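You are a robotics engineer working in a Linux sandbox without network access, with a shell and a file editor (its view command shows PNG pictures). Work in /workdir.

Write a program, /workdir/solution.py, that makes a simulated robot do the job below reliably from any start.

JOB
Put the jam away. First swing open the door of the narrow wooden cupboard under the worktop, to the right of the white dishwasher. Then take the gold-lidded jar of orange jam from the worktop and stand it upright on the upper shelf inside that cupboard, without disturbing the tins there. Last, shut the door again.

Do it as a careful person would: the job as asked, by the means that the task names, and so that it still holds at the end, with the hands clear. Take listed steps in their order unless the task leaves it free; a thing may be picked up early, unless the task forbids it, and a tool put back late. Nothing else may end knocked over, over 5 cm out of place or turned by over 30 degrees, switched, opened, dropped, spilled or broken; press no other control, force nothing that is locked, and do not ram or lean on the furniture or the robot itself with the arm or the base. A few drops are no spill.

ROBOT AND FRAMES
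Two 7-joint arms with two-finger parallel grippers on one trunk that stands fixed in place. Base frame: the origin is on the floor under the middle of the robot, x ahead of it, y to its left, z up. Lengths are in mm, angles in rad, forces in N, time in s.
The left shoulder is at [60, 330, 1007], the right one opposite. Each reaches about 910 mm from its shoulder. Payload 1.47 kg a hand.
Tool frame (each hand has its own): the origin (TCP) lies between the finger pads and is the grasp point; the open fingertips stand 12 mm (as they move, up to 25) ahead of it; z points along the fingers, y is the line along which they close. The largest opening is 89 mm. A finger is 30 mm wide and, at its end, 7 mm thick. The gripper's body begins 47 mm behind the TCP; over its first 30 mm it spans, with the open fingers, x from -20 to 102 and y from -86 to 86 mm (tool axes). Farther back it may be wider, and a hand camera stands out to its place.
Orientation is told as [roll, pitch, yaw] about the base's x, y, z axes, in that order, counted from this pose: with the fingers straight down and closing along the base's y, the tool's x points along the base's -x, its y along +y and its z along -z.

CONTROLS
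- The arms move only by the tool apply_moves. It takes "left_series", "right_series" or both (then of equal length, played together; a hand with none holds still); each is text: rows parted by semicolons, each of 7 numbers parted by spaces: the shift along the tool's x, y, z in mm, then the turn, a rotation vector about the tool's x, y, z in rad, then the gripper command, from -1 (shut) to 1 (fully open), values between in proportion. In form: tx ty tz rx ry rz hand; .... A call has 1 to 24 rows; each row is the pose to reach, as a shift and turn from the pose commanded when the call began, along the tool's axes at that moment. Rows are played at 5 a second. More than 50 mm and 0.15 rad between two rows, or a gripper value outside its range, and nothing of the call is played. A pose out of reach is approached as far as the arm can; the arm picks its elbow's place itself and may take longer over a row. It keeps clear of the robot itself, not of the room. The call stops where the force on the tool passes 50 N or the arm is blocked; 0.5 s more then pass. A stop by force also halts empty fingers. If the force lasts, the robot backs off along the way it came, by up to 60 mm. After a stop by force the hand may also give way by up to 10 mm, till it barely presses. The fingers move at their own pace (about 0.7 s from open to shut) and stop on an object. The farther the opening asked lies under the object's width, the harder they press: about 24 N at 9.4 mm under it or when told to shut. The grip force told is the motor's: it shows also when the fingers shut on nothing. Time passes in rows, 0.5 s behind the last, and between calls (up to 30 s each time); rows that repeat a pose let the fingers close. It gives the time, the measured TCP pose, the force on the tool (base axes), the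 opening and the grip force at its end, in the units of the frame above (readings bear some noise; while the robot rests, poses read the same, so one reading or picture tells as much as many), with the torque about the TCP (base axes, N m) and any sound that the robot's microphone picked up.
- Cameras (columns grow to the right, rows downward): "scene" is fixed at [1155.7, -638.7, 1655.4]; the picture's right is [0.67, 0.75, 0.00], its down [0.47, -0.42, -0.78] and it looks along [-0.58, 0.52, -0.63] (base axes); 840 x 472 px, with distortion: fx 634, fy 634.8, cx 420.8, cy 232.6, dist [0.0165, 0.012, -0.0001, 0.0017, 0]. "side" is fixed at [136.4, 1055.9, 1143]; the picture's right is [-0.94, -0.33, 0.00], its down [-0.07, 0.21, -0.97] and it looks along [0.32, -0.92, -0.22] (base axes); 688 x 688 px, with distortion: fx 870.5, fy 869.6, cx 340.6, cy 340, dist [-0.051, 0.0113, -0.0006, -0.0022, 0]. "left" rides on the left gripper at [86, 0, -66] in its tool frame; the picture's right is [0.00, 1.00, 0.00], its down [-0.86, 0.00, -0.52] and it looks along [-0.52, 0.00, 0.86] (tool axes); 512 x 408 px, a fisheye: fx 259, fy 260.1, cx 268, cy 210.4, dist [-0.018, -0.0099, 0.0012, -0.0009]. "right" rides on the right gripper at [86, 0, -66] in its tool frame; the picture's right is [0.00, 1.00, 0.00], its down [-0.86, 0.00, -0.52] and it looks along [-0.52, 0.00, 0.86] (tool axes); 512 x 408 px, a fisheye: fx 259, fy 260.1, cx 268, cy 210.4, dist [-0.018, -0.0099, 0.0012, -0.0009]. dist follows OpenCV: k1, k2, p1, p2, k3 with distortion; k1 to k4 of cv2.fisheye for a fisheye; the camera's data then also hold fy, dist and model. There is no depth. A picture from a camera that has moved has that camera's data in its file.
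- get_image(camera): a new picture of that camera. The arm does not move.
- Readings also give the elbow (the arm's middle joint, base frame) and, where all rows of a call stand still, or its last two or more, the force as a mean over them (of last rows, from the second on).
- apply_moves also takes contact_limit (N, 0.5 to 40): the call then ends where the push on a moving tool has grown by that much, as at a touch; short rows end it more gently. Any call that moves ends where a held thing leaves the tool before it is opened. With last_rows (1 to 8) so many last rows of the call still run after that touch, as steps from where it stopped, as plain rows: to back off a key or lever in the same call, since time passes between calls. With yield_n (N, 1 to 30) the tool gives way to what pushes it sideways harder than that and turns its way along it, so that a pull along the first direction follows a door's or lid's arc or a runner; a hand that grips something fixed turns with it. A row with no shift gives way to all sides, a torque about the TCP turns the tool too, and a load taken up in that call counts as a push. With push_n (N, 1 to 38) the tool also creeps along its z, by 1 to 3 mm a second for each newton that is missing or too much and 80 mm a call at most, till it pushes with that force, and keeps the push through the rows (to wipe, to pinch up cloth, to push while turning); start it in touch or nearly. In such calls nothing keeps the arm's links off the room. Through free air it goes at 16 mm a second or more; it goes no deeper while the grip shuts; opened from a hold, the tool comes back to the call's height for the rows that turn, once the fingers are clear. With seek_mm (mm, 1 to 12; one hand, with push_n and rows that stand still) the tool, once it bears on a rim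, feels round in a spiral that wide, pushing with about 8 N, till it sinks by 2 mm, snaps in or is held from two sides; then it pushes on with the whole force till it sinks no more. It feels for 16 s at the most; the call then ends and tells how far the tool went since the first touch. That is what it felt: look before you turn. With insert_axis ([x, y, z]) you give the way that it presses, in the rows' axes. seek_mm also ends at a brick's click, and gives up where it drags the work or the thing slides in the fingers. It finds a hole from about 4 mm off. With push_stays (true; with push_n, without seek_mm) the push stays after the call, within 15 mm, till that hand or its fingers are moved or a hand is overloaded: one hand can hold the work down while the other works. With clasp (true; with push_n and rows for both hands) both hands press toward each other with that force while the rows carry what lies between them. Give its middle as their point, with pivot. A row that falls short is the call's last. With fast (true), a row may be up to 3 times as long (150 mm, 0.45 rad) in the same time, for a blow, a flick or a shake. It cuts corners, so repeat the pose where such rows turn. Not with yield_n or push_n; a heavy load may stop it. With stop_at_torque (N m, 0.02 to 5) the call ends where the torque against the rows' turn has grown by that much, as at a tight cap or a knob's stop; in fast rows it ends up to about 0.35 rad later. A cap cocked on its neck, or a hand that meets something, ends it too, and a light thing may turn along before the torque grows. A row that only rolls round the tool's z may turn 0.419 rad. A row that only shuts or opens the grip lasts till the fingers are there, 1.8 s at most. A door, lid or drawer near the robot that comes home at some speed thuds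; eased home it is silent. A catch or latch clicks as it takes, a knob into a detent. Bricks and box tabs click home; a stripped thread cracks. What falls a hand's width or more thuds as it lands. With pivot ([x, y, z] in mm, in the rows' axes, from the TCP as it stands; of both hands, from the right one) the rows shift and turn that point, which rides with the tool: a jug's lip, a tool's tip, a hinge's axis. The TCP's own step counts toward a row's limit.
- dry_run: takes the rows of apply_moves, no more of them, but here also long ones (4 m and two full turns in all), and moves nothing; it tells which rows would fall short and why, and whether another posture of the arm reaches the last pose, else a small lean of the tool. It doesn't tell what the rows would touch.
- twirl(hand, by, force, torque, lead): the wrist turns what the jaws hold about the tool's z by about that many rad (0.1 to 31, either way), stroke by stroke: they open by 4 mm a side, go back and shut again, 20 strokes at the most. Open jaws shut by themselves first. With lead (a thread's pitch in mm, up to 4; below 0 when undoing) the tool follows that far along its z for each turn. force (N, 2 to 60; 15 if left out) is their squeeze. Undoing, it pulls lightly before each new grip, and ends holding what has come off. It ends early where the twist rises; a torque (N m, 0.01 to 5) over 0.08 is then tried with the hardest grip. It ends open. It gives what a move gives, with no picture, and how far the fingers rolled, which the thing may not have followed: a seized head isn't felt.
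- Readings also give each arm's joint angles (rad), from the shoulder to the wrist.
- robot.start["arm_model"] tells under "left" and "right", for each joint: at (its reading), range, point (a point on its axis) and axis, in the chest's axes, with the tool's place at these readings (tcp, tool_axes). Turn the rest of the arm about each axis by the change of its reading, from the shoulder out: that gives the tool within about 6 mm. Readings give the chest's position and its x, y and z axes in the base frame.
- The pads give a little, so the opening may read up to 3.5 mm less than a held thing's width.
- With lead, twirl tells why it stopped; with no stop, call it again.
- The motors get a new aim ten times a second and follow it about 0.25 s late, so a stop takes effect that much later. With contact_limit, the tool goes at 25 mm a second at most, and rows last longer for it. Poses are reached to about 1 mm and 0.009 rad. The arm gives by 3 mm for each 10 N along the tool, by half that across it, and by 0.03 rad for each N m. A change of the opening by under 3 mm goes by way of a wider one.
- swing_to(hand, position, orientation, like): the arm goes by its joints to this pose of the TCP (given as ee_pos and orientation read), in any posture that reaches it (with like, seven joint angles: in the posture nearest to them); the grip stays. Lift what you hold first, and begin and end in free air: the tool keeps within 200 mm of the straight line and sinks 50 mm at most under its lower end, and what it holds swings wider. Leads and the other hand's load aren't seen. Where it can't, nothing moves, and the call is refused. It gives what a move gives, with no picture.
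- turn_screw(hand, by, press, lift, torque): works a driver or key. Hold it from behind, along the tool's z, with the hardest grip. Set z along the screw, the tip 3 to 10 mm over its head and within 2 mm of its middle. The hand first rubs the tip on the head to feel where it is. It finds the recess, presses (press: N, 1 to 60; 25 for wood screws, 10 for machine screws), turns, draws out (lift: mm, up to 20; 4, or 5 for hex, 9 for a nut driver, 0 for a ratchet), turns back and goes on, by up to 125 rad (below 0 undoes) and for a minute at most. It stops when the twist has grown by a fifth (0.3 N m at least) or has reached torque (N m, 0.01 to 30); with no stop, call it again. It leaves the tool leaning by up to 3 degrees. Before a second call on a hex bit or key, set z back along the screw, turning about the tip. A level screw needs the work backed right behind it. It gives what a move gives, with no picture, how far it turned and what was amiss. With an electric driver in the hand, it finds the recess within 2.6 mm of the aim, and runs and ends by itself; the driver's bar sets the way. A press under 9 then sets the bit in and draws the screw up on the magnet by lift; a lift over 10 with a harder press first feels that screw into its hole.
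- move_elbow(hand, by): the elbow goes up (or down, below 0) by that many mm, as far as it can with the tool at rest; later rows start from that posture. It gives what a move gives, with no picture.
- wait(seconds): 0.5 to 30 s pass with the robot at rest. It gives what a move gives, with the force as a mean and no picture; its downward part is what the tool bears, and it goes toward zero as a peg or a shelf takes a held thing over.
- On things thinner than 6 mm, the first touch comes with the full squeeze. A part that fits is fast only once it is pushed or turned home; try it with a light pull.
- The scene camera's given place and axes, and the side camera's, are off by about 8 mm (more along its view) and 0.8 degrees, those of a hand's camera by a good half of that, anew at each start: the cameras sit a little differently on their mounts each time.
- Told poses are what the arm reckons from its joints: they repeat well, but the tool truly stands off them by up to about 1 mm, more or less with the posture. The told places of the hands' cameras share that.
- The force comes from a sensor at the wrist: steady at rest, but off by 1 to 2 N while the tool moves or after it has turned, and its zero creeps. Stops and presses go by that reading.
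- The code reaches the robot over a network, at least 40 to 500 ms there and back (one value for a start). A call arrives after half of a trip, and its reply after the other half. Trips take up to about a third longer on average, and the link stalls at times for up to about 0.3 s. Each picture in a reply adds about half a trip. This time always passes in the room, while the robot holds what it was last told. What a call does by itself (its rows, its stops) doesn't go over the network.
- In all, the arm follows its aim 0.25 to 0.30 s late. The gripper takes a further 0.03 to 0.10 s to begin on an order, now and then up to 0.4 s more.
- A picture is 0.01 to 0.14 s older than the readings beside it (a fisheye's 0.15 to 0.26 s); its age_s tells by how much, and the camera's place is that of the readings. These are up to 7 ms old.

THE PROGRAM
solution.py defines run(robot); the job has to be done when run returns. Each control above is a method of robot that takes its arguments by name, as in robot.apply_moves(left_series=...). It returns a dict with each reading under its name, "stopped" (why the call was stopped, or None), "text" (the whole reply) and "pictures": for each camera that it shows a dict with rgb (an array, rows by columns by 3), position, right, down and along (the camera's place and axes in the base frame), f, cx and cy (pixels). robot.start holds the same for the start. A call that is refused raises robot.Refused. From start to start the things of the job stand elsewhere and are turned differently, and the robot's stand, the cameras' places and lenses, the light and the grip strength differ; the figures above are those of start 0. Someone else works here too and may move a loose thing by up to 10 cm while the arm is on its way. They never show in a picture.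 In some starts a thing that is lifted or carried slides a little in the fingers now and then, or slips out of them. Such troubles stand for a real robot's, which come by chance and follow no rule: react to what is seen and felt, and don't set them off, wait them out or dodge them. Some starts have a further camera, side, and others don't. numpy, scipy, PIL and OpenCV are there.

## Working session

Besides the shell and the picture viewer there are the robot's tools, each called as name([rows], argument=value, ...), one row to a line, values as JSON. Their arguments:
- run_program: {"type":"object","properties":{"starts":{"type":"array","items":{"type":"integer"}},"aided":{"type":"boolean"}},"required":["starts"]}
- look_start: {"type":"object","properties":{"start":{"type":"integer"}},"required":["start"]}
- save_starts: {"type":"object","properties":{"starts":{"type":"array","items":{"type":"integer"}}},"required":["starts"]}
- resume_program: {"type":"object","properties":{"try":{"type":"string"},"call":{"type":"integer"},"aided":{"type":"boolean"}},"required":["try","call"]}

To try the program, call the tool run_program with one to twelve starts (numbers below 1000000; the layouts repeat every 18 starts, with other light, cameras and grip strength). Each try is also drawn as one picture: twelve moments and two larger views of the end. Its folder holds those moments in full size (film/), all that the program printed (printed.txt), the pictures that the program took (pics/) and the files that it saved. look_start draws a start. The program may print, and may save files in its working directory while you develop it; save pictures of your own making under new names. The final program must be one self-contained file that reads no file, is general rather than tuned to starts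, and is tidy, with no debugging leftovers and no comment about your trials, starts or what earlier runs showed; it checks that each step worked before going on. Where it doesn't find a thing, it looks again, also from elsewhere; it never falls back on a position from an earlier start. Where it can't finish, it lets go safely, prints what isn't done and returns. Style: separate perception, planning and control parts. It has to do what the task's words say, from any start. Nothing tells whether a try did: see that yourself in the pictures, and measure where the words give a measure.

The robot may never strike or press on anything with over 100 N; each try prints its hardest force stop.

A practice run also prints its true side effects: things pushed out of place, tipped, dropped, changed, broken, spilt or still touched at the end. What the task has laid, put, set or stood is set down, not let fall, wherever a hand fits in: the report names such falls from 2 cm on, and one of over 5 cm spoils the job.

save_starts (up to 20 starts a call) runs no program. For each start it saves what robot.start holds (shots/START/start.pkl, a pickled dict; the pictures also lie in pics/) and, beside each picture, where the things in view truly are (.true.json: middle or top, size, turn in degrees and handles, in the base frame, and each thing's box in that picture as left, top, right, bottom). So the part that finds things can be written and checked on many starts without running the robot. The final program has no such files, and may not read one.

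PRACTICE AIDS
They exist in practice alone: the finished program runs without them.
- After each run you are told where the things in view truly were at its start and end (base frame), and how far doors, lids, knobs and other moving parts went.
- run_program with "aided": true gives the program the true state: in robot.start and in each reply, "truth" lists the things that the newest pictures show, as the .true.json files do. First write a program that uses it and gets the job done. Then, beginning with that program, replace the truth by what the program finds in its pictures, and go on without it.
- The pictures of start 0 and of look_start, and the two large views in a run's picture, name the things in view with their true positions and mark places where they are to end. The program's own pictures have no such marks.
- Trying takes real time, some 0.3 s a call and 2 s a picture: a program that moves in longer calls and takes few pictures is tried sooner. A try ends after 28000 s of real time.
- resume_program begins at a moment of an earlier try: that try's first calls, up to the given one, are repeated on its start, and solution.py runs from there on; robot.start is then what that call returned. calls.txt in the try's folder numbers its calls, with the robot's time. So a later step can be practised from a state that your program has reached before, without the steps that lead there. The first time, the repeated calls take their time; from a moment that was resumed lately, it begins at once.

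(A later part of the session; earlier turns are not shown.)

View /tmp/m2.png

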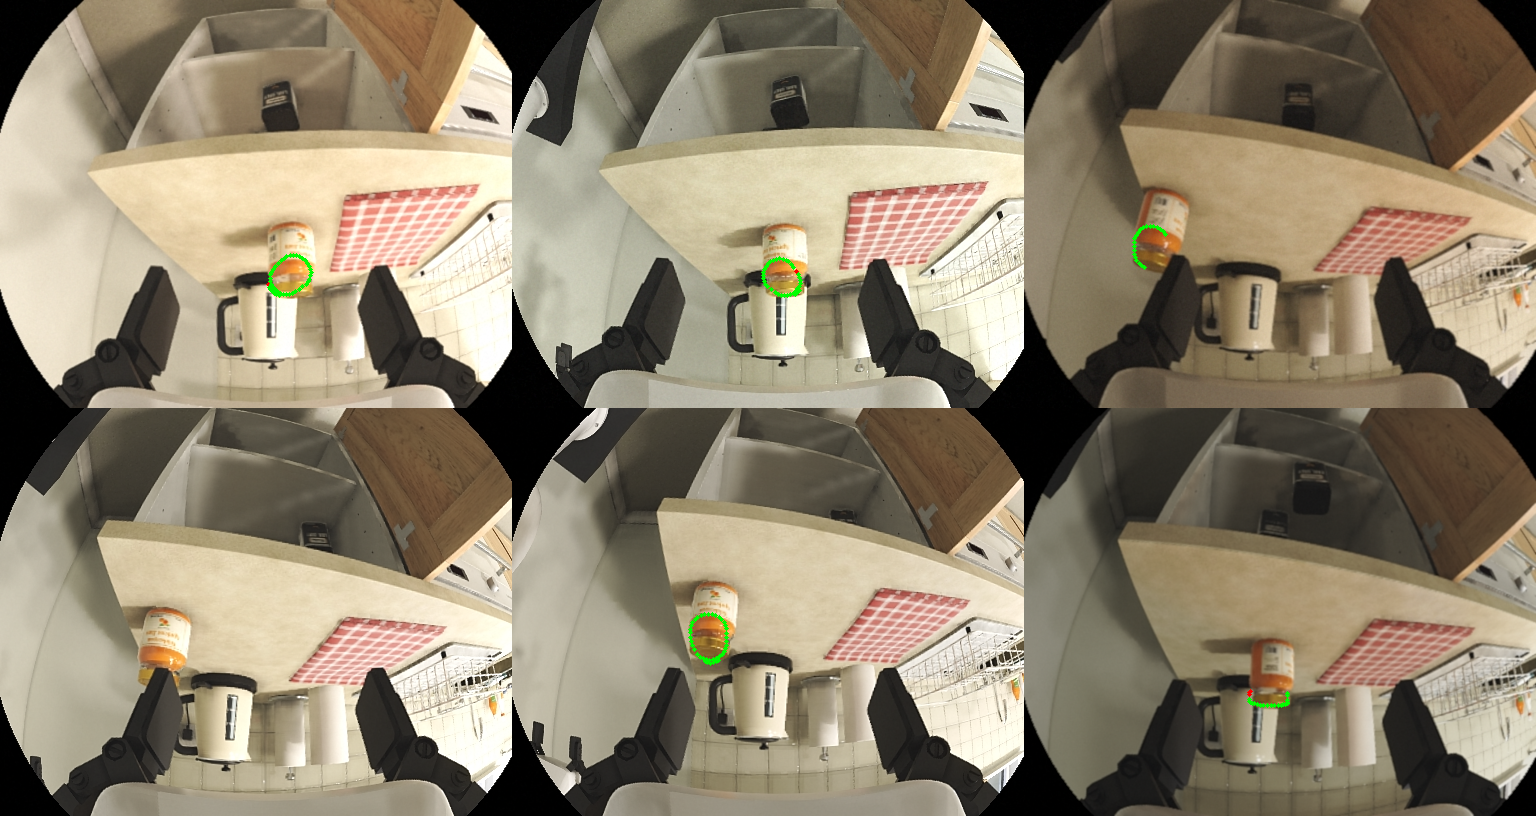

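```bash
cd /workdir && cat src/a_model.py src/e_job.py
```

```text
"""Put the jam away: open the cupboard, stand the jar on its upper shelf, shut the door.

The file has five parts: the shapes of things, perception, planning, control and the job.
Lengths are in mm and angles in rad.  The fingers always close along a level line, so a tool
pose is five numbers: x, y, z, yaw and tilt.  With a negative tilt the fingers point towards
the yaw and the camera is underneath; with a positive one they point away, camera on top.
"""
from contextlib import suppress
from copy import copy
from dataclasses import dataclass, replace
from itertools import product

import cv2
import numpy as np
from scipy.ndimage import binary_dilation, binary_opening, grey_closing, map_coordinates
from scipy.optimize import least_squares
from scipy.spatial import ConvexHull
from scipy.spatial.transform import Rotation

# ======================================================================================
# Shapes of things
# ======================================================================================

DEG = np.pi / 180
HANDS = ("left", "right")
UP = np.array([0.0, 0.0, 1.0])
FINGERS_DOWN = np.diag([-1.0, 1.0, -1.0])
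FULL_OPENING = 89.0

# Cupboard frame: origin on the floor under the hinge, x into the cupboard, y to the left.
# A box is (low corner, high corner).
WORKTOP_Z, SHELF_Z = 900.0, 519.0
DOOR_WIDTH, DOOR_THICKNESS, DOOR_BOTTOM, DOOR_TOP = 446.5, 18.0, 157.0, 866.0
HANDLE = np.array([-40.0, -412.0, 745.0])
HANDLE_THICKNESS = 12.0
WORKTOP = ((-25, -460, 871), (620, 2000, WORKTOP_Z))
DOOR = ((0, -DOOR_WIDTH, DOOR_BOTTOM), (DOOR_THICKNESS, 2, DOOR_TOP))
DOOR_HANDLE = ((-47, -420, 672), (0, -404, 818))
JAR_AREA = ((-25, -460, 871), (400, 130, WORKTOP_Z))       # the worktop over the cupboard
JAR_SPACE = ((-25, -460, 871), (400, 130, 1006))           # all that a jar there could fill
SHELF = ((35, -426, 501), (559, -20, SHELF_Z))
FURNITURE = (
    WORKTOP,
    ((18, -450, 0), (620, -430, 868)),           # right side of the cupboard
    ((18, -18, 0), (620, 30, 868)),              # left side
    ((18, -450, 848), (620, 0, 868)),            # top rail
    ((25, -450, 0), (620, 0, SHELF_Z)),          # shelf and all below it
    ((-60, 30, 0), (620, 2000, 868)),            # dishwasher with its handle and buttons
    ((340, -460, 900), (620, 2000, 1220)),       # kettle and rolls at the back
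    ((20, 140, 900), (620, 2000, 1060)),         # dish rack
    ((260, -460, 1380), (620, 2000, 2400)),      # wall cupboards
    ((-3000, -1300, 0), (700, -1035, 2400)),     # side wall with its switch
    ((620, -1300, 0), (900, 2000, 2400)),        # back wall
)

# Base frame.
TRUNK = (
    ((-140, -465, 675), (162, 465, 740)),        # crossbeam
    ((-90, -90, 0), (90, 90, 680)),              # pillar
    ((-135, -30, 740), (-70, 30, 1450)),         # mast
    ((-140, -75, 1420), (10, 75, 1570)),         # head
)

# Heights count from the jar's bottom.
JAR_RADIUS, LID_HEIGHT = 36.0, 99.0
LID_RIMS = ((92.0, 29.3), (105.5, 29.1))         # height and radius
JAM_RIMS = ((3.0, 29.0), (10.0, 34.0), (72.0, 34.0), (82.0, 28.0))


class Trouble(Exception):
    """A step did not work; the message says what was seen or felt."""


def other_hand(hand):
    return HANDS[1 - HANDS.index(hand)]


def wrap(angle):
    return (angle + np.pi) % (2 * np.pi) - np.pi


def unit(vectors):
    return vectors / (np.linalg.norm(vectors, axis=-1, keepdims=True) + 1e-12)


def heading(yaw):
    return np.array([np.cos(yaw), np.sin(yaw), 0.0])


def bearing(vector):
    return np.arctan2(vector[1], vector[0])


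def spin(points, angle):
    """Turn points about the vertical; the angle may be an array that broadcasts with them."""
    x, y, z = np.moveaxis(np.asarray(points, float), -1, 0)
    c, s = np.cos(angle), np.sin(angle)
    return np.stack(np.broadcast_arrays(c * x - s * y, s * x + c * y, z), -1)


def tool_axes(poses):
    """The rotation matrices (columns: the tool's x, y, z) of one pose or an array of them."""
    poses = np.asarray(poses, float)
    turn = Rotation.from_euler("yz", poses[..., [4, 3]].reshape(-1, 2)).as_matrix()
    return (turn @ FINGERS_DOWN).reshape(poses.shape[:-1] + (3, 3))


def shifted(pose, shift):
    return np.r_[pose[:3] + shift, pose[3:]]


@dataclass(frozen=True)
class Cupboard:
    """Where the cupboard's frame lies in the base frame, and how far its door is open."""
    x: float
    y: float
    yaw: float
    door: float = 0.0

    def to_base(self, points, swing=0.0):
        """Base coordinates of cupboard points, or of door points with the door at `swing`."""
        return spin(points, self.yaw - swing) + [self.x, self.y, 0.0]

    def to_local(self, points, swing=0.0):
        return spin(np.asarray(points) - [self.x, self.y, 0.0], swing - self.yaw)


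@dataclass(frozen=True)
class Jar:
    """The middle of the jar's bottom and the direction from there to its lid."""
    foot: np.ndarray
    axis: np.ndarray

    @property
    def upright(self):
        return self.axis[2] > 0.9

    def at(self, height):
        return self.foot + height * self.axis


# ======================================================================================
# The job
# ======================================================================================

TRIES = 6
DOOR_TOLERANCE = 2 * DEG
CATCH = 4 * DEG             # a door nearer home than this is pulled shut by its catch
HANDLE_OPENING, EDGE_OPENING = 42.0, 25.0
LEAST_JAR_GRIP = 45.0       # shut fingers that stand wider than this hold the jar
MOST_SLIDE = 20.0           # the jar is gripped anew if it is farther from its place in the fingers

# Where to look from (groups of places, tried in turn) and what to look at; cupboard frame.
WORKTOP_LOOKS = ([[(-110, -330, 1120), (-110, -230, 1120)], [(-40, -120, 1160), (-40, -60, 1160)],
                  [(0, -480, 1140), (-50, -430, 1180)]], (130, -280, 950))
SHELF_LOOKS = ([[(-110, -290, 690), (-110, -210, 690)], [(-120, -250, 760), (-120, -170, 760)],
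                [(-140, -340, 730), (-160, -260, 820)]], (120, -230, SHELF_Z))


class Job:
    """Does the steps, checks each, and keeps what is known of the cupboard."""

    def __init__(self, robot):
        start = robot.start
        self.rig = Rig(robot)
        self.kinematics = {hand: Kinematics(start["arm_model"][hand], start["chest position"])
                           for hand in HANDS}
        self.cupboard = self.spots = None
        self.arm = self.rig.arms[HANDS[0]]      # the arm at work
        self.grasp = None                       # where the jar was taken, until it is let go
        self.parked = set()
        self.mounts = {}
        views = [self.view(*entry) for entry in start["pictures"].items()]
        self.hand_views = [view for view in views if view.camera in HANDS]
        self.room_views = [view for view in views if view.camera not in HANDS]

    # ---- looking ---------------------------------------------------------------------

    def view(self, camera, picture=None):
        picture = picture or self.rig.picture(camera)
        tool = self.rig.arms[camera].frame if camera in HANDS else None
        return View(camera, picture, tool).mounted(self.mounts.get(camera, np.zeros(6)))

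    def search(self, looks, finder):
        """Look from one place after another until the finder gives something."""
        groups, target = looks
        for places in groups:
            route = self.begin(look_routes(*map(self.cupboard.to_base, (places, target))))
            if route:
                self.arm.move(route["come"])
                found = finder(self.view(route.hand))
                self.arm.move(route["leave"])
                if found is not None:
                    return found
        return None

    def search_jar(self, looks, surface):
        return self.search(looks, lambda view: find_jar(view, self.cupboard, surface))

    def check_door(self, expected):
        """Return a view that shows the door at the expected angle; else note the angle seen."""
        self.cupboard = replace(self.cupboard, door=expected)
        for camera in [self.arm.hand] + [view.camera for view in self.room_views]:
            view = self.view(camera)
            angle = measure_door(view, self.cupboard)
            if angle is None:
                continue
            angle = angle if angle > CATCH else 0.0
            if abs(angle - expected) < DOOR_TOLERANCE:
                return view
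            self.cupboard = replace(self.cupboard, door=angle)
            raise Trouble(f"the door stands at {angle / DEG:.0f} degrees, not {expected / DEG:.0f}")
        raise Trouble("no camera shows the door")

    def jar_offset(self):
        """How far the jar is from its proper place between the fingers."""
        jar = measure_held_jar(self.view(self.arm.hand))
        if jar is None:
            raise Trouble("the hand's camera shows no upright jar between the fingers")
        position, axes = self.arm.frame
        return jar.at(GRIP_HEIGHT) - position - GRIP_AHEAD * axes[:, 2]

    # ---- getting about ---------------------------------------------------------------

    def planner(self, hand, alone=False):
        other_posture = None if alone else self.rig.arms[other_hand(hand)].posture
        return Planner(self.kinematics, hand, self.cupboard, other_posture)

    def begin(self, routes):
        """Choose a route, park the other arm and go to the route's beginning; None if none fits."""
        routes = list(routes)
        best = [route for hand, arm in self.rig.arms.items()
                for route in self.planner(hand, alone=True).rank(routes, arm.posture)[:1]]
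        for choice in sorted(best, key=lambda route: route.cost + (route.hand in self.parked)):
            idle = other_hand(choice.hand)
            if idle not in self.parked and self.bring_arm(idle, park_routes(idle)):
                self.parked.add(idle)
            self.parked.discard(choice.hand)
            route = self.bring_arm(choice.hand, routes)
            if route:
                return route
        return None

    def bring_arm(self, hand, routes):
        """Swing an arm to the best route that it can follow from the posture it arrives in."""
        self.arm, planner = self.rig.arms[hand], self.planner(hand)
        for route in planner.rank(routes, self.arm.posture)[:8]:
            path = planner.joint_path(self.arm.posture, route.posture)
            if path:
                self.arm.swing(path, self.kinematics[hand])
                if planner.allows(route, self.arm.posture) and self.arm.can_follow(route.waypoints):
                    return route
        return None

    def grip(self, thing, width, tolerance, **options):
        self.arm.set_opening(0, **options)
        if abs(self.arm.opening - width) > tolerance:
            raise Trouble(f"the fingers shut to {self.arm.opening:.0f} mm, "
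                          f"but {thing} is {width:.0f} mm wide")

    def back_off(self):
        """Let go without dropping anything, and lift the working hand clear."""
        arm = self.arm
        if self.grasp is not None and arm.opening > LEAST_JAR_GRIP:
            self.set_jar_down()
        self.grasp = None
        arm.set_opening(arm.opening + 30)
        if arm.pose[2] < TRAVEL_Z - 10:
            free = shifted(arm.pose, -70 * arm.frame[1][:, 2])
            arm.move([free, *way_out(self.cupboard, free)], STEADY)
        arm.set_opening(FULL_OPENING)

    def recover(self):
        for _ in range(3):
            with suppress(Trouble):
                return self.back_off()
        raise Trouble(f"the {self.arm.hand} hand can't get clear")

    def attempt(self, step):
        for tries_left in reversed(range(TRIES)):
            try:
                return step()
            except Trouble as trouble:
                print(f"Backing off: {trouble}.")
                self.recover()
                if not tries_left:
                    raise

    # ---- the room --------------------------------------------------------------------

    def survey(self):
        for yaw in (None, 0.0, -40 * DEG, 40 * DEG):
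            if yaw is not None:
                for hand, arm in self.rig.arms.items():
                    arm.follow([np.r_[arm.pose[:2], TRAVEL_Z + 90, yaw, -15 * DEG]])
                    self.hand_views.append(self.view(hand))
            fit = fit_cupboard(self.hand_views, find_cupboard(self.hand_views + self.room_views))
            if fit:
                self.cupboard, self.mounts = fit
                return
        raise Trouble("no picture shows the cupboard's door")

    def inspect_shelf(self):
        tins = self.search(SHELF_LOOKS, lambda view: find_tins(view, self.cupboard))
        if tins is None:
            raise Trouble("no picture shows where the tins stand")
        self.spots = shelf_spots(tins)
        if not self.spots:
            raise Trouble("the picture shows no room for jar and hand beside the tins")

    # ---- the door --------------------------------------------------------------------

    def open_door(self):
        if self.cupboard.door < AJAR - DOOR_TOLERANCE:
            self.swing_by_handle(AJAR)
        if self.cupboard.door < WIDE_OPEN - 2 * DOOR_TOLERANCE:
            self.swing_by_edge(WIDE_OPEN)

    def shut_door(self):
        if self.cupboard.door > AJAR + 2 * DOOR_TOLERANCE:
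            self.swing_by_edge(AJAR)
        self.swing_by_handle(0.0)

    def swing_by_handle(self, end):
        route = self.begin(handle_routes(self.cupboard, end))
        if route is None:
            raise Trouble("neither arm has a free way to the door's handle")
        arm = self.arm
        views = [self.check_door(self.cupboard.door)]
        arm.move(route["come"])
        if self.cupboard.door == 0:
            views += [*self.hand_views, self.view(arm.hand)]
            fit = fit_cupboard(views, self.cupboard)
            if fit:
                self.cupboard, self.mounts = fit
                route = list(handle_routes(self.cupboard, end))[route.number]
        arm.set_opening(HANDLE_OPENING)
        arm.move(route["take"], STEADY)
        self.grip("the handle", HANDLE_THICKNESS, 4, yield_n=4)
        if end > 0:
            arm.move(route["swing"], GENTLE)
        else:
            self.ease_home(route["swing"])
        arm.set_opening(HANDLE_OPENING)
        arm.move(route["free"], STEADY)
        arm.set_opening(FULL_OPENING)
        arm.move(route["leave"])
        self.check_door(end)

    def ease_home(self, arc):
        """Shut the held door along the arc, creeping at the end until it meets its frame."""
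        arm, home, inward = self.arm, arc[-1], heading(self.cupboard.yaw)
        arm.move([arm.pose, *arc[:-1]], GENTLE)
        arm.follow([home, shifted(home, 8 * inward)], CREEP, contact_limit=8)
        missing = (home - arm.pose)[:3] @ inward
        if missing > 7:
            raise Trouble(f"the door stopped {missing:.0f} mm short of its frame")

    def swing_by_edge(self, end):
        """Swing the door by its top edge, in stages if no arm can follow it all the way."""
        route = self.begin(edge_routes(self.cupboard, end))
        if route is None:
            if abs(end - self.cupboard.door) < 20 * DEG:
                raise Trouble("neither arm has a free way to the door's top edge")
            self.swing_by_edge((self.cupboard.door + end) / 2)
            self.swing_by_edge(end)
            return
        arm = self.arm
        self.check_door(self.cupboard.door)
        arm.move(route["come"])
        arm.move(route["take"], STEADY)
        self.grip("the door", DOOR_THICKNESS, 4)
        arm.set_opening(EDGE_OPENING)
        arm.move(route["swing"], STEADY)
        self.grip("the door", DOOR_THICKNESS, 4)
        arm.set_opening(FULL_OPENING)
        arm.move(route["free"] + route["leave"])
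        self.check_door(end)

    # ---- the jar ---------------------------------------------------------------------

    def put_jar_away(self):
        jar = find_jar(self.view(self.arm.hand), self.cupboard, JAR_AREA)
        if jar is None or not jar.upright:
            jar = self.search_jar(WORKTOP_LOOKS, JAR_AREA)
        if jar is not None:
            jar = self.stand_jar(self.take_jar(jar))
        jar = jar or self.search_jar(SHELF_LOOKS, SHELF)
        if jar is None:
            raise Trouble("no picture shows the jar on the worktop or on the shelf")
        if not jar.upright:
            raise Trouble("the jar lies on its side on the shelf")
        if self.cupboard.to_local(jar.foot)[0] < DOOR_THICKNESS + JAR_RADIUS:
            raise Trouble("the jar stands in the door's way")

    def take_jar(self, jar):
        """Close in on the jar, aiming anew at each station, grip it and lift it."""
        shoulders = {hand: arm.shoulder for hand, arm in self.kinematics.items()}
        route = self.begin(jar_routes(self.cupboard, jar, self.spots, shoulders))
        if route is None:
            raise Trouble("neither arm has a free way from the jar to the shelf")
        arm, number = self.arm, route.number
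        for legs, leeway in ((("come", "near"), 30), (("close",), 15), (("take",), 8)):
            known, jar = jar, find_jar(self.view(arm.hand), self.cupboard, JAR_AREA)
            if jar is None:
                raise Trouble("the hand's camera doesn't show the jar where it was")
            moved = max(np.linalg.norm(jar.at(height) - known.at(height))
                        for height in (GRIP_HEIGHT, LID_HEIGHT))
            if moved > leeway:
                raise Trouble(f"the jar is {moved:.0f} mm from where it was last seen")
            route = list(jar_routes(self.cupboard, jar, self.spots, shoulders))[number]
            arm.move([pose for leg in legs for pose in route[leg]], STEADY)
        self.grip("the jar", 2 * JAR_RADIUS, 6)
        self.grasp = arm.pose
        arm.move(route["lift"], STEADY, feel_grip=True)
        slide = np.linalg.norm(self.jar_offset())
        if slide > MOST_SLIDE:
            raise Trouble(f"the jar is {slide:.0f} mm from its place between the fingers")
        return route

    def stand_jar(self, route):
        """Carry the jar into the cupboard and set it down; return it as it is then seen there."""
        arm = self.arm
        high, low, mouth = route["carry"]
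        arm.move([high], STEADY, feel_grip=True)
        arm.move([low, mouth], LADEN, feel_grip=True)
        sag = -self.jar_offset()[2]
        arm.move([shifted(pose, sag * UP) for pose in (mouth, *route["enter"])], STEADY,
                 feel_grip=True)
        self.set_jar_down()
        arm.move(route["free"], STEADY)
        jar = find_jar(self.view(arm.hand), self.cupboard, SHELF)
        arm.move(route["leave"])
        return jar

    def set_jar_down(self):
        """Stand the held jar on what is under it or, with nothing there, where it was taken."""
        arm = self.arm
        x, _, z = self.cupboard.to_local(arm.pose[:3])
        (edge, _, _), (_, _, level) = SHELF if z < WORKTOP_Z else WORKTOP
        if x < edge + JAR_RADIUS - GRIP_AHEAD:
            above = shifted(self.grasp, 65 * UP)
            arm.move([way_out(self.cupboard, arm.pose)[0]], STEADY)
            arm.move([np.r_[arm.pose[:2], above[2], arm.pose[3:]], above], STEADY)
            level = WORKTOP_Z
        arm.lower_to_touch(level + JAR_RADIUS - 5)
        arm.set_opening(FULL_OPENING)
        self.grasp = None


def run(robot):
    job = Job(robot)
    steps = {"finding the cupboard": job.survey,
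             "opening the door": job.open_door,
             "finding room on the upper shelf": job.inspect_shelf,
             "standing the jar there": job.put_jar_away,
             "shutting the door": job.shut_door}
    for done, step in enumerate(steps.values()):
        try:
            job.attempt(step)
        except Trouble as trouble:
            print(f"Stopped: {trouble}.  Not done: {', '.join(list(steps)[done:])}.")
            return
    print("Done: the jar stands on the upper shelf and the door is shut.")
```

```bash
cd /workdir && cat src/c_plan.py src/d_control.py
```

```text
# ======================================================================================
# Planning
# ======================================================================================

AJAR, WIDE_OPEN = 27 * DEG, 95 * DEG
SKEWS = np.array([-30, -15, 0, 15]) * DEG        # of the hand from square to door or cupboard
TRAVEL_Z = 1070.0           # the tool crosses the room at this height or more
AISLE = -105.0              # the cupboard x at which the tool passes the worktop's edge
DOORWAY_Z = 720.0           # the height at which it turns from there into the cupboard
GRIP_HEIGHT = 52.0          # of the pads over the jar's bottom
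GRIP_AHEAD = 7.0            # of the jar's axis before the TCP, to keep the palm off the lid
LIFT = 48.0                 # of the jar over the worktop on its way out
HOVER = 18.0                # of the jar over the shelf on its way in
SPOT_DEPTHS = (96, 83)      # of the jar's axis behind the door's face, once it stands there

# Balls that cover the hand: x, y, z in the tool frame, and the radius.
FINGER_BALLS = np.array([(0, 50, 0, 20), (0, -50, 0, 20), (0, 0, 0, 30)], float)
HAND_BALLS = np.array([(0, 64, -56, 22), (0, -64, -56, 22), (0, 20, -82, 37), (0, -20, -82, 37),
                       (0, 0, -135, 42), (-44, 0, -98, 27), (88, 0, -74, 23), (55, 0, -100, 12),
                       (0, 0, -190, 42), (0, 0, -245, 48)], float)
# Circles that cover the held jar and the hand, seen from above: ahead, aside and the radius.
FOOTPRINT = np.array([(0, 0, JAR_RADIUS), (-70, 0, JAR_RADIUS), (-5, 48, 12), (-5, -48, 12),
                      (-58, 64, 22), (-58, -64, 22)])
# Balls that cover the left arm when it points straight up (the right arm is its mirror image):
# the joint that carries the ball, its x, y, z from that joint's point, and the radius.
ARM_BALLS = np.array([(4, 0, -22, 0, 50), (4, 0, 50, 0, 50), (4, 0, 50, -65, 46),
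                      (3, -78, 0, 230, 58), (3, -78, 0, 160, 56), (3, -78, 10, 95, 56),
                      (3, -80, 72, 85, 56), (3, -40, 70, 45, 55), (2, 52, 68, 0, 55),
                      (2, 52, -25, 0, 55), (2, 15, -15, -55, 58), (1, 0, 0, 170, 55),
                      (1, 0, -78, 105, 56), (1, 0, -78, 30, 58)])
SHOULDER_RADIUS, COLUMN_RADIUS = 100.0, 60.0


class Kinematics:
    """One arm's geometry.  Its methods take whole arrays of postures at once."""

    def __init__(self, model, chest):
        self.at = np.array(model["at"])
        self.low, self.high = np.array(model["range"]).T
        self.points = np.array(model["point"]) + chest
        self.axes = unit(np.array(model["axis"]))
        self.tcp = np.array(model["tcp"]) + chest
        self.tool = np.array(model["tool_axes"]).T
        self.shoulder = self.points[0]
        self.radii = np.r_[FINGER_BALLS[:, 3], HAND_BALLS[:, 3], ARM_BALLS[:, 4]]
        self.carriers = np.r_[[6] * (len(self.radii) - len(ARM_BALLS)), ARM_BALLS[:, 0]]
        upright = self.forward(np.zeros((1, 7)))[3][0, ARM_BALLS[:, 0]]
        mirror = [1, np.sign(self.shoulder[1]), 1]
        self.offsets = np.einsum("bji,bj->bi", upright, ARM_BALLS[:, 1:4] * mirror)

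    def forward(self, joints):
        """TCP, tool axes, joint points and the links' turns for an (n, 7) array of postures."""
        turn = np.broadcast_to(np.eye(3), (len(joints), 3, 3))
        shift = np.zeros((len(joints), 3))
        points, turns = [], []
        for point, axis, angle in zip(self.points, self.axes, (joints - self.at).T):
            points.append(turn @ point + shift)
            turn = turn @ Rotation.from_rotvec(angle[:, None] * axis).as_matrix()
            shift = points[-1] - turn @ point
            turns.append(turn)
        return turn @ self.tcp + shift, turn @ self.tool, np.stack(points, 1), np.stack(turns, 1)

    def reach(self, joints, poses, rounds=3):
        """The postures nearest to `joints` that reach nearby poses, and their misses in mm."""
        goal = tool_axes(poses)
        for _ in range(rounds):
            tcp, tool, points, turns = self.forward(joints)
            axes = (turns @ self.axes[..., None])[..., 0]
            twist = Rotation.from_matrix(goal @ tool.transpose(0, 2, 1)).as_rotvec()
            error = np.c_[(poses[:, :3] - tcp) / 1000, twist]
            rates = np.concatenate([np.cross(axes, (tcp[:, None] - points) / 1000), axes], 2)
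            gram = rates.transpose(0, 2, 1) @ rates + 1e-5 * np.eye(6)
            step = (rates @ np.linalg.solve(gram, error[..., None]))[..., 0]
            joints = joints + step.clip(-0.4, 0.4)
        return joints, 1000 * np.linalg.norm(error * [1, 1, 1, 0.2, 0.2, 0.2], axis=1)

    def slack(self, joints):
        """How far each posture is from its nearest joint limit."""
        return np.minimum(joints - self.low, self.high - joints).min(-1)

    def balls(self, joints):
        """The middles of the balls that cover fingers, hand and arm, in the order of radii."""
        tcp, tool, points, turns = self.forward(joints)
        hand = tcp[:, None] + np.r_[FINGER_BALLS, HAND_BALLS][:, :3] @ tool.transpose(0, 2, 1)
        links = ARM_BALLS[:, 0]
        arm = points[:, links] + (turns[:, links] @ self.offsets[..., None])[..., 0]
        return np.concatenate([hand, arm], 1)


def box_distance(points, boxes):
    """The distance of each point from the nearest of the boxes."""
    nearest = np.inf
    for low, high in boxes:
        outside = points - points.clip(low, high)
        nearest = np.minimum(nearest, np.einsum("...k,...k", outside, outside))
    return np.sqrt(nearest)


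def ball_distance(points, middles, radii):
    """The distance of each point from the nearest of the balls."""
    apart = points[..., None, :] - middles
    return (np.sqrt(np.einsum("...k,...k", apart, apart)) - radii).min(-1)


@dataclass
class Leg:
    """A stretch of a route."""
    poses: list
    handles: str = None             # what the fingers work on: "door" or "jar"
    door: float = None              # the door's angle at the end, if this leg swings it


@dataclass
class Route:
    """One way to do a step: named legs in their order, and how unwelcome this way is."""
    hand: str
    legs: dict
    cost: float = 0.0
    number: int = None              # its place among the routes that it was chosen from
    posture: np.ndarray = None      # the joint angles to begin it in

    def __getitem__(self, name):
        return self.legs[name].poses

    @property
    def waypoints(self):
        """Its poses, with the door's arc thinned out."""
        return [pose for leg in self.legs.values()
                for pose in (leg.poses if leg.door is None else leg.poses[::-2][::-1])]


def overhead(pose):
    return np.r_[pose[:2], max(pose[2], TRAVEL_Z), pose[3:]]


def way_out(cupboard, pose):
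    """Poses that lead out from under the worktop and up to where the tool can travel."""
    x, y, z = cupboard.to_local(pose[:3])
    if z < WORKTOP_Z:
        pose = np.r_[cupboard.to_base([min(x, AISLE), y, max(z, DOORWAY_Z)]), pose[3:]]
    return [pose, overhead(pose)]


def swing_angles(start, end):
    return np.linspace(start, end, int(abs(end - start) / (4 * DEG)) + 2)


def handle_routes(cupboard, end):
    """Ways to take the door by its handle and swing it to the angle `end`."""
    def holding(angle, skew, tilt):
        return np.r_[cupboard.to_base(HANDLE - [6, 0, 0], angle),
                     cupboard.yaw - angle + skew, tilt]

    def before(pose):
        return shifted(pose, 60 * UP - 70 * heading(pose[3]))

    angles = swing_angles(cupboard.door, end)
    for hand, first, last, tilt in product(HANDS, SKEWS, SKEWS, (-40 * DEG, -50 * DEG)):
        arc = [holding(angle, skew, tilt)
               for angle, skew in zip(angles, np.linspace(first, last, len(angles)))]
        above = [np.r_[overhead(before(pose))[:4], -15 * DEG] for pose in (arc[0], arc[-1])]
        yield Route(hand, {"come": Leg([above[0], before(arc[0])]),
                           "take": Leg(arc[:1], "door"),
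                           "swing": Leg(arc[1:], "door", end),
                           "free": Leg([before(arc[-1])], "door"),
                           "leave": Leg([above[1]])},
                    cost=2 * (abs(first) + abs(last) + abs(last - first)))


def edge_routes(cupboard, end):
    """Ways to set the fingers astride the open door's top edge and swing it to `end`."""
    angles = swing_angles(cupboard.door, end)
    for hand, radius, side, tilt in product(HANDS, (280, 340, 400), (-1, 1),
                                            np.array([-20, 0, 20]) * DEG):
        edge = [DOOR_THICKNESS / 2, -radius, DOOR_TOP - 4]
        arc = [np.r_[cupboard.to_base(edge, angle), cupboard.yaw - angle + side * np.pi / 2, tilt]
               for angle in angles]
        yield Route(hand, {"come": Leg([overhead(arc[0]), shifted(arc[0], 90 * UP)]),
                           "take": Leg(arc[:1], "door"),
                           "swing": Leg(arc[1:], "door", end),
                           "free": Leg([shifted(arc[-1], 90 * UP)], "door"),
                           "leave": Leg([overhead(arc[-1])])},
                    cost=2 * abs(tilt) + abs(radius - 340) / 200)


def look_routes(places, target):
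    """Ways to bring a hand to one of the places with its camera turned to the target."""
    for hand, place, on_top in product(HANDS, places, (False, True)):
        sight = target - place
        dip = np.arctan2(-sight[2], np.hypot(*sight[:2]))
        if on_top:
            pose = np.r_[place, bearing(sight) + np.pi, min(115 * DEG - dip, 70 * DEG)]
        else:
            pose = np.r_[place, bearing(sight), dip - 65 * DEG]
        yield Route(hand, {"come": Leg([overhead(pose), pose]), "leave": Leg([overhead(pose)])})


def park_routes(hand):
    """Ways to hold a hand out at its own side, where the other has room to work."""
    side = 1 if hand == "left" else -1
    for (x, y), yaw in product(((300, 560), (340, 520)), np.arange(0, 360, 45) * DEG):
        yield Route(hand, {"come": Leg([np.array([x, side * y, 1180, yaw, 0])])},
                    cost=(560 - y) / 40)


def shelf_spots(tins):
    """Places where jar and hand keep clear of tins and sides: (x, y, skew of the hand, cost)."""
    def rated(x, y, skew):
        middles = spin(FOOTPRINT * [1, 1, 0], skew) + [x, y, SHELF_Z]
        to_sides = np.minimum(middles[:, 1] - SHELF[0][1], SHELF[1][1] - middles[:, 1])
        gap = min(ball_distance(tins, middles, FOOTPRINT[:, 2]).min(initial=50),
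                  (to_sides - FOOTPRINT[:, 2]).min() + 5)
        cost = abs(skew) + 8 * (1 - gap / 50) ** 2 + (max(SPOT_DEPTHS) - x) / 15
        return x, y, skew, cost if gap > 2 else np.inf

    stretches = range(-315, -350, -5), range(-260, -90, 10)
    spots = [min((rated(x, y, skew) for y in stretch), key=lambda spot: spot[3])
             for x, stretch, skew in product(SPOT_DEPTHS, stretches, SKEWS)]
    return [spot for spot in spots if np.isfinite(spot[3])]


def holding_jar(middle, yaw, tilt):
    pose = np.r_[middle, yaw, tilt]
    return shifted(pose, -GRIP_AHEAD * tool_axes(pose)[:, 2])


def jar_pickups(jar, shoulder, dip):
    """Legs that take the jar by its body and hold it upright, the fingers dipping by `dip`."""
    middle, facing, tilt = jar.at(GRIP_HEIGHT), bearing(shoulder - jar.foot), np.pi / 2 - dip
    for yaw in facing + np.arange(-60, 61, 20) * DEG:
        if jar.upright:
            grasp = holding_jar(middle, yaw, tilt)
            near, close = (shifted(grasp, back * heading(yaw) + rise * UP)
                           for back, rise in ((90, 50), (54, 20)))
            lift = [shifted(grasp, LIFT * UP)]
        else:
            grasp = holding_jar(middle, yaw + wrap(bearing(-jar.axis) - yaw), -dip)
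            near, close = shifted(grasp, 95 * UP), shifted(grasp, 60 * UP)
            raised = np.r_[middle[:2], WORKTOP_Z + GRIP_HEIGHT + LIFT]
            lift = [holding_jar(raised, *turn) for turn in (grasp[3:], (yaw, 0), (yaw, tilt))]
        yield {"come": Leg([overhead(near)]), "near": Leg([near], "jar"),
               "close": Leg([close], "jar"), "take": Leg([grasp], "jar"), "lift": Leg(lift, "jar")}


def jar_routes(cupboard, jar, spots, shoulders):
    """Ways to take the jar and stand it on one of the spots: (x, y, skew of the hand, cost)."""
    for hand, dip in product(shoulders, np.array([20, 30]) * DEG):
        for pickup, (x, y, skew, cost), extra in product(
                jar_pickups(jar, shoulders[hand], dip), spots, np.array([-25, 0, 25]) * DEG):
            _, _, height, yaw, tilt = pickup["lift"].poses[-1]
            yaw += wrap(cupboard.yaw + skew + np.pi - yaw)
            stand = holding_jar(cupboard.to_base([x, y, SHELF_Z + GRIP_HEIGHT]), yaw, tilt)
            hover = shifted(stand, HOVER * UP)
            mouth = shifted(hover, (x + 25) / np.cos(skew) * heading(yaw) + 25 * UP)
            lane = cupboard.to_local(mouth[:3])[1]
            low, high = (np.r_[cupboard.to_base([AISLE, lane, z]), yaw + extra, tilt]
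                         for z in (DOORWAY_Z, height))
            yield Route(hand, {**pickup,
                               "carry": Leg([high, low, mouth], "jar"),
                               "enter": Leg([hover], "jar"),
                               "stand": Leg([stand], "jar"),
                               "free": Leg([mouth], "jar"),
                               "leave": Leg([low, overhead(high)], "jar")},
                        cost=cost + 3 * dip + abs(extra))


class Planner:
    """Plays one arm's routes through on a model of the robot and the room."""

    SAMPLES = 1500
    random = np.random.default_rng(0)

    def __init__(self, arms, hand, cupboard, other_posture=None):
        self.hand, self.arm, self.cupboard = hand, arms[hand], cupboard
        balls = [(arm.shoulder - drop * UP, COLUMN_RADIUS if drop else SHOULDER_RADIUS)
                 for arm in arms.values() for drop in (0, 110, 170, 230)]
        if other_posture is not None:
            other = arms[other_hand(hand)]
            balls += zip(other.balls(other_posture[None])[0], other.radii)
        self.fixed_balls = [np.array(column) for column in zip(*balls)]

    def rank(self, routes, posture):
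        """This arm's feasible routes, best first, each with a posture to begin it in."""
        routes = [replace(route, number=number) for number, route in enumerate(routes)
                  if route.hand == self.hand]
        routes *= max(self.SAMPLES // len(routes), 8)
        seeds = self.random.uniform(self.arm.low, self.arm.high, (len(routes), 7))
        seeds[::7] = posture
        starts, miss = self.arm.reach(seeds, np.array([route["come"][0] for route in routes]), 25)
        starts = wrap(starts)
        usable = np.flatnonzero((miss < 0.5) & (self.arm.slack(starts) > 0.1))
        if not len(usable):
            return []
        costs = self._play([routes[index] for index in usable], starts[usable])
        costs += 0.2 * np.linalg.norm(starts[usable] - posture, axis=1)
        costs += 0.25 * np.linalg.norm((starts[usable] - self.arm.at)[:, :3], axis=1)
        ranked = [replace(routes[index], cost=routes[index].cost + cost, posture=starts[index])
                  for index, cost in zip(usable, costs) if np.isfinite(cost)]
        return sorted(ranked, key=lambda route: route.cost)

    def allows(self, route, posture):
        return np.isfinite(self._play([route], np.array([posture]))[0])

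    def joint_path(self, start, goal):
        """Postures that lead from start to goal through free air, or None."""
        spread = np.linspace(0, 1.2, 300)[:, None]
        vias = (start + goal) / 2 + spread * self.random.normal(size=(len(spread), 7))
        vias = vias.clip(self.arm.low + 0.1, self.arm.high - 0.1)
        paths = np.concatenate([np.linspace(start, vias, 20), np.linspace(vias, goal, 20)])
        middles = self.arm.balls(paths.reshape(-1, 7))
        gaps = self.gaps(middles, self.cupboard.door).reshape(*paths.shape[:2], -1)
        heights = middles[:, :len(FINGER_BALLS), 2].min(1).reshape(paths.shape[:2])
        needed = np.minimum(np.minimum(gaps[0], gaps[-1]) - 5, 30)
        floor = min(heights[0, 0], heights[-1, 0], TRAVEL_Z) - 25
        clear = (gaps > needed).all((0, 2)) & (heights > floor).all(0)
        if not clear.any():
            return None
        lengths = np.linalg.norm(vias - start, axis=1) + np.linalg.norm(goal - vias, axis=1)
        return [start, vias[np.where(clear, lengths, np.inf).argmin()], goal]

    def _play(self, routes, joints):
        """The cost of each route (all of one shape); infinite if it fails or hits something."""
        arm, door = self.arm, self.cupboard.door
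        alive = np.arange(len(routes))
        poses = np.array([route["come"][0] for route in routes])
        gaps = np.full((len(routes), len(arm.radii)), np.inf)
        slack, travel = np.full(len(routes), np.inf), np.zeros(len(routes))
        for name, leg in routes[0].legs.items():
            doors = np.linspace(door, door if leg.door is None else leg.door, len(leg.poses) + 1)
            for index in range(len(leg.poses)):
                goals = np.array([route[name][index] for route in routes])
                steps = int(np.abs((goals - poses)[alive] / [35, 35, 35, 0.15, 0.15]).max()) + 1
                for share in np.arange(1, steps + 1) / steps:
                    door = doors[index] + share * (doors[index + 1] - doors[index])
                    moved, miss = arm.reach(joints[alive], (poses + share * (goals - poses))[alive])
                    stride = np.linalg.norm(moved - joints[alive], axis=1)
                    joints[alive] = moved
                    travel[alive] += stride + 4 * (stride - 0.3).clip(0)
                    slack[alive] = np.minimum(slack[alive], arm.slack(moved))
                    gaps[alive] = np.minimum(gaps[alive],
                                             self.gaps(arm.balls(moved), door, leg.handles))
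                    alive = alive[(miss < 2) & (slack[alive] > 0.08) & (gaps[alive] > 4).all(1)]
                    if not len(alive):
                        return np.full(len(routes), np.inf)
                poses = goals
        tightness = ((1 - gaps / 50).clip(0) ** 2).sum(1) + (1 - slack / 0.4).clip(0) ** 2
        costs = np.full(len(routes), np.inf)
        costs[alive] = (4 * tightness + 0.15 * travel)[alive]
        return costs

    def gaps(self, middles, door, handles=None):
        """The free space round each ball of the arm.  Fingers at work are left out."""
        radii, carriers = self.arm.radii, self.arm.carriers
        room = FURNITURE if handles == "jar" else (*FURNITURE, JAR_SPACE)
        gaps = np.minimum.reduce([
            box_distance(self.cupboard.to_local(middles), room),
            box_distance(self.cupboard.to_local(middles, door), (DOOR, DOOR_HANDLE)),
            box_distance(middles, TRUNK),
            np.where(carriers > 1, ball_distance(middles, *self.fixed_balls), np.inf)])
        wrist, upper_arm = carriers > 3, carriers < 3
        to_own_arm = ball_distance(middles[:, wrist], middles[:, None, upper_arm], radii[upper_arm])
        gaps[:, wrist] = np.minimum(gaps[:, wrist], to_own_arm)
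        if handles:
            gaps[:, :len(FINGER_BALLS)] = np.inf
        return gaps - radii


# ======================================================================================
# Control
# ======================================================================================

BRISK, LADEN, STEADY, GENTLE, CREEP = 32.0, 24.0, 14.0, 8.0, 1.6      # mm for each row
TURN_PER_MM = 0.004
MAX_ROWS, CARRY_ROWS = 24, 6
SWING_STRIDE = 0.9
SLIP = 4.0                  # mm by which the fingers close if the jar's body has left them
TOUCH = 3.0                 # N
SETTLE = 1.5                # mm past the first touch, which hands the load over to the surface


class Rig:
    """The robot and its newest readings."""

    def __init__(self, robot):
        self.robot, self.readings = robot, robot.start
        self.arms = {hand: Arm(self, hand) for hand in HANDS}

    def call(self, control, **arguments):
        try:
            reply = getattr(self.robot, control)(**arguments)
        except self.robot.Refused as refusal:
            raise Trouble(f"{control} was refused: {refusal}") from refusal
        self.readings = {**self.readings, **reply}
        return reply

    def picture(self, camera):
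        return self.call("get_image", camera=camera)["pictures"][camera]


class Arm:
    """Moves one arm.  Rows count from the commanded pose, so that is kept track of as `aim`."""

    def __init__(self, rig, hand):
        self.rig, self.hand = rig, hand
        self.grip = 1.0
        self.aim = self.frame

    def read(self, name):
        return np.array(self.rig.readings[f"{self.hand}_{name}"])

    @property
    def frame(self):
        turn = Rotation.from_euler("xyz", self.read("orientation")).as_matrix()
        return self.read("ee_pos"), turn @ FINGERS_DOWN

    @property
    def pose(self):
        position, axes = self.aim
        yaw = bearing(axes[:, 1]) - np.pi / 2
        return np.r_[position, yaw, np.arctan2(-axes[:, 2] @ heading(yaw), -axes[2, 2])]

    @property
    def posture(self):
        return self.read("joint angles")

    @property
    def opening(self):
        return float(self.read("opening"))

    @property
    def force(self):
        return self.read("wrist_force")

    def follow(self, poses, pace=BRISK, feel_grip=False, **options):
        """Go through the poses.  Returns why the arm stopped on the way, or None."""
        rows, opening = self._rows(poses, pace), self.opening
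        for part in np.array_split(rows, -(-len(rows) // (CARRY_ROWS if feel_grip else MAX_ROWS))):
            reply = self.rig.call("apply_moves", **self._series(part), **options)
            if reply["stopped"] or "yield_n" in options:
                self.aim = self.frame
            else:
                self.aim = part[-1][:3], tool_axes(part[-1])
            if reply["stopped"]:
                return reply["stopped"]
            if np.linalg.norm(self.aim[0] - self.frame[0]) > 12:
                self.aim = self.frame
                return "it fell short of its aim"
            if feel_grip and opening - self.opening > SLIP:
                return f"what it holds slipped, and the fingers closed to {self.opening:.0f} mm"
        return None

    def move(self, poses, pace=BRISK, **options):
        """Go through poses on a way that should be free."""
        stopped = self.follow(poses, pace, **options)
        if stopped:
            raise Trouble(f"the {self.hand} arm stopped: {stopped}")

    def set_opening(self, width, **options):
        self.grip = float(np.clip(2 * width / FULL_OPENING - 1, -1, 1))
        self.move([self.pose], **options)

    def lower_to_touch(self, least_z):
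        """Lower what is held until a surface bears it."""
        lowest = np.r_[self.pose[:2], least_z, self.pose[3:]]
        while self.pose[2] > least_z + 1 and self.follow([lowest], CREEP, contact_limit=TOUCH):
            touching = self.force[2]
            self.move([shifted(self.pose, -SETTLE * UP)], CREEP)
            if self.force[2] - touching > TOUCH / 2:
                return
        raise Trouble("the jar was lowered but met no surface")

    def can_follow(self, poses):
        reply = self.rig.call("dry_run", **self._series(poses))
        return "would fall short" not in reply["text"]

    def swing(self, path, kinematics):
        """Go by the joints through the postures, in strides short enough to keep to that path."""
        for start, goal in zip(path, path[1:]):
            strides = int(np.ceil(np.linalg.norm((goal - start)[:6]) / SWING_STRIDE))
            for posture in np.linspace(start, goal, max(strides, 1) + 1)[1:]:
                (position,), (axes,), _, _ = kinematics.forward(posture[None])
                orientation = Rotation.from_matrix(axes @ FINGERS_DOWN).as_euler("xyz")
                reply = self.rig.call("swing_to", hand=self.hand, position=position.tolist(),
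                                      orientation=orientation.tolist(), like=posture.tolist())
                self.aim = self.frame if reply["stopped"] else (position, axes)
                if reply["stopped"]:
                    raise Trouble(f"the {self.hand} arm stopped: {reply['stopped']}")

    def _rows(self, poses, pace):
        """Poses a row apart that lead through the given ones, easing in and out."""
        stations = np.array([self.pose, *poses])
        stations[:, 3] = np.unwrap(stations[:, 3])
        changes = np.diff(stations, axis=0)
        lengths = np.maximum(np.linalg.norm(changes[:, :3], axis=1),
                             np.linalg.norm(changes[:, 3:], axis=1) / TURN_PER_MM)
        marks = np.r_[0, np.cumsum(lengths + 1e-6)]
        way, gone = [], 0.0
        for mark in marks[1:]:
            while gone < mark:
                gone = min(mark, gone + min(pace, 5 + 0.6 * gone, 3 + 0.4 * (marks[-1] - gone)))
                way.append(gone)
        return np.stack([np.interp(way, marks, column) for column in stations.T], 1)

    def _series(self, poses):
        position, axes = self.aim
        rows = [[*(pose[:3] - position) @ axes,
                 *Rotation.from_matrix(axes.T @ tool_axes(pose)).as_rotvec(), self.grip]
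                for pose in poses]
        text = "; ".join(" ".join(f"{number:.4f}" for number in row) for row in rows)
        return {f"{self.hand}_series": text}
```

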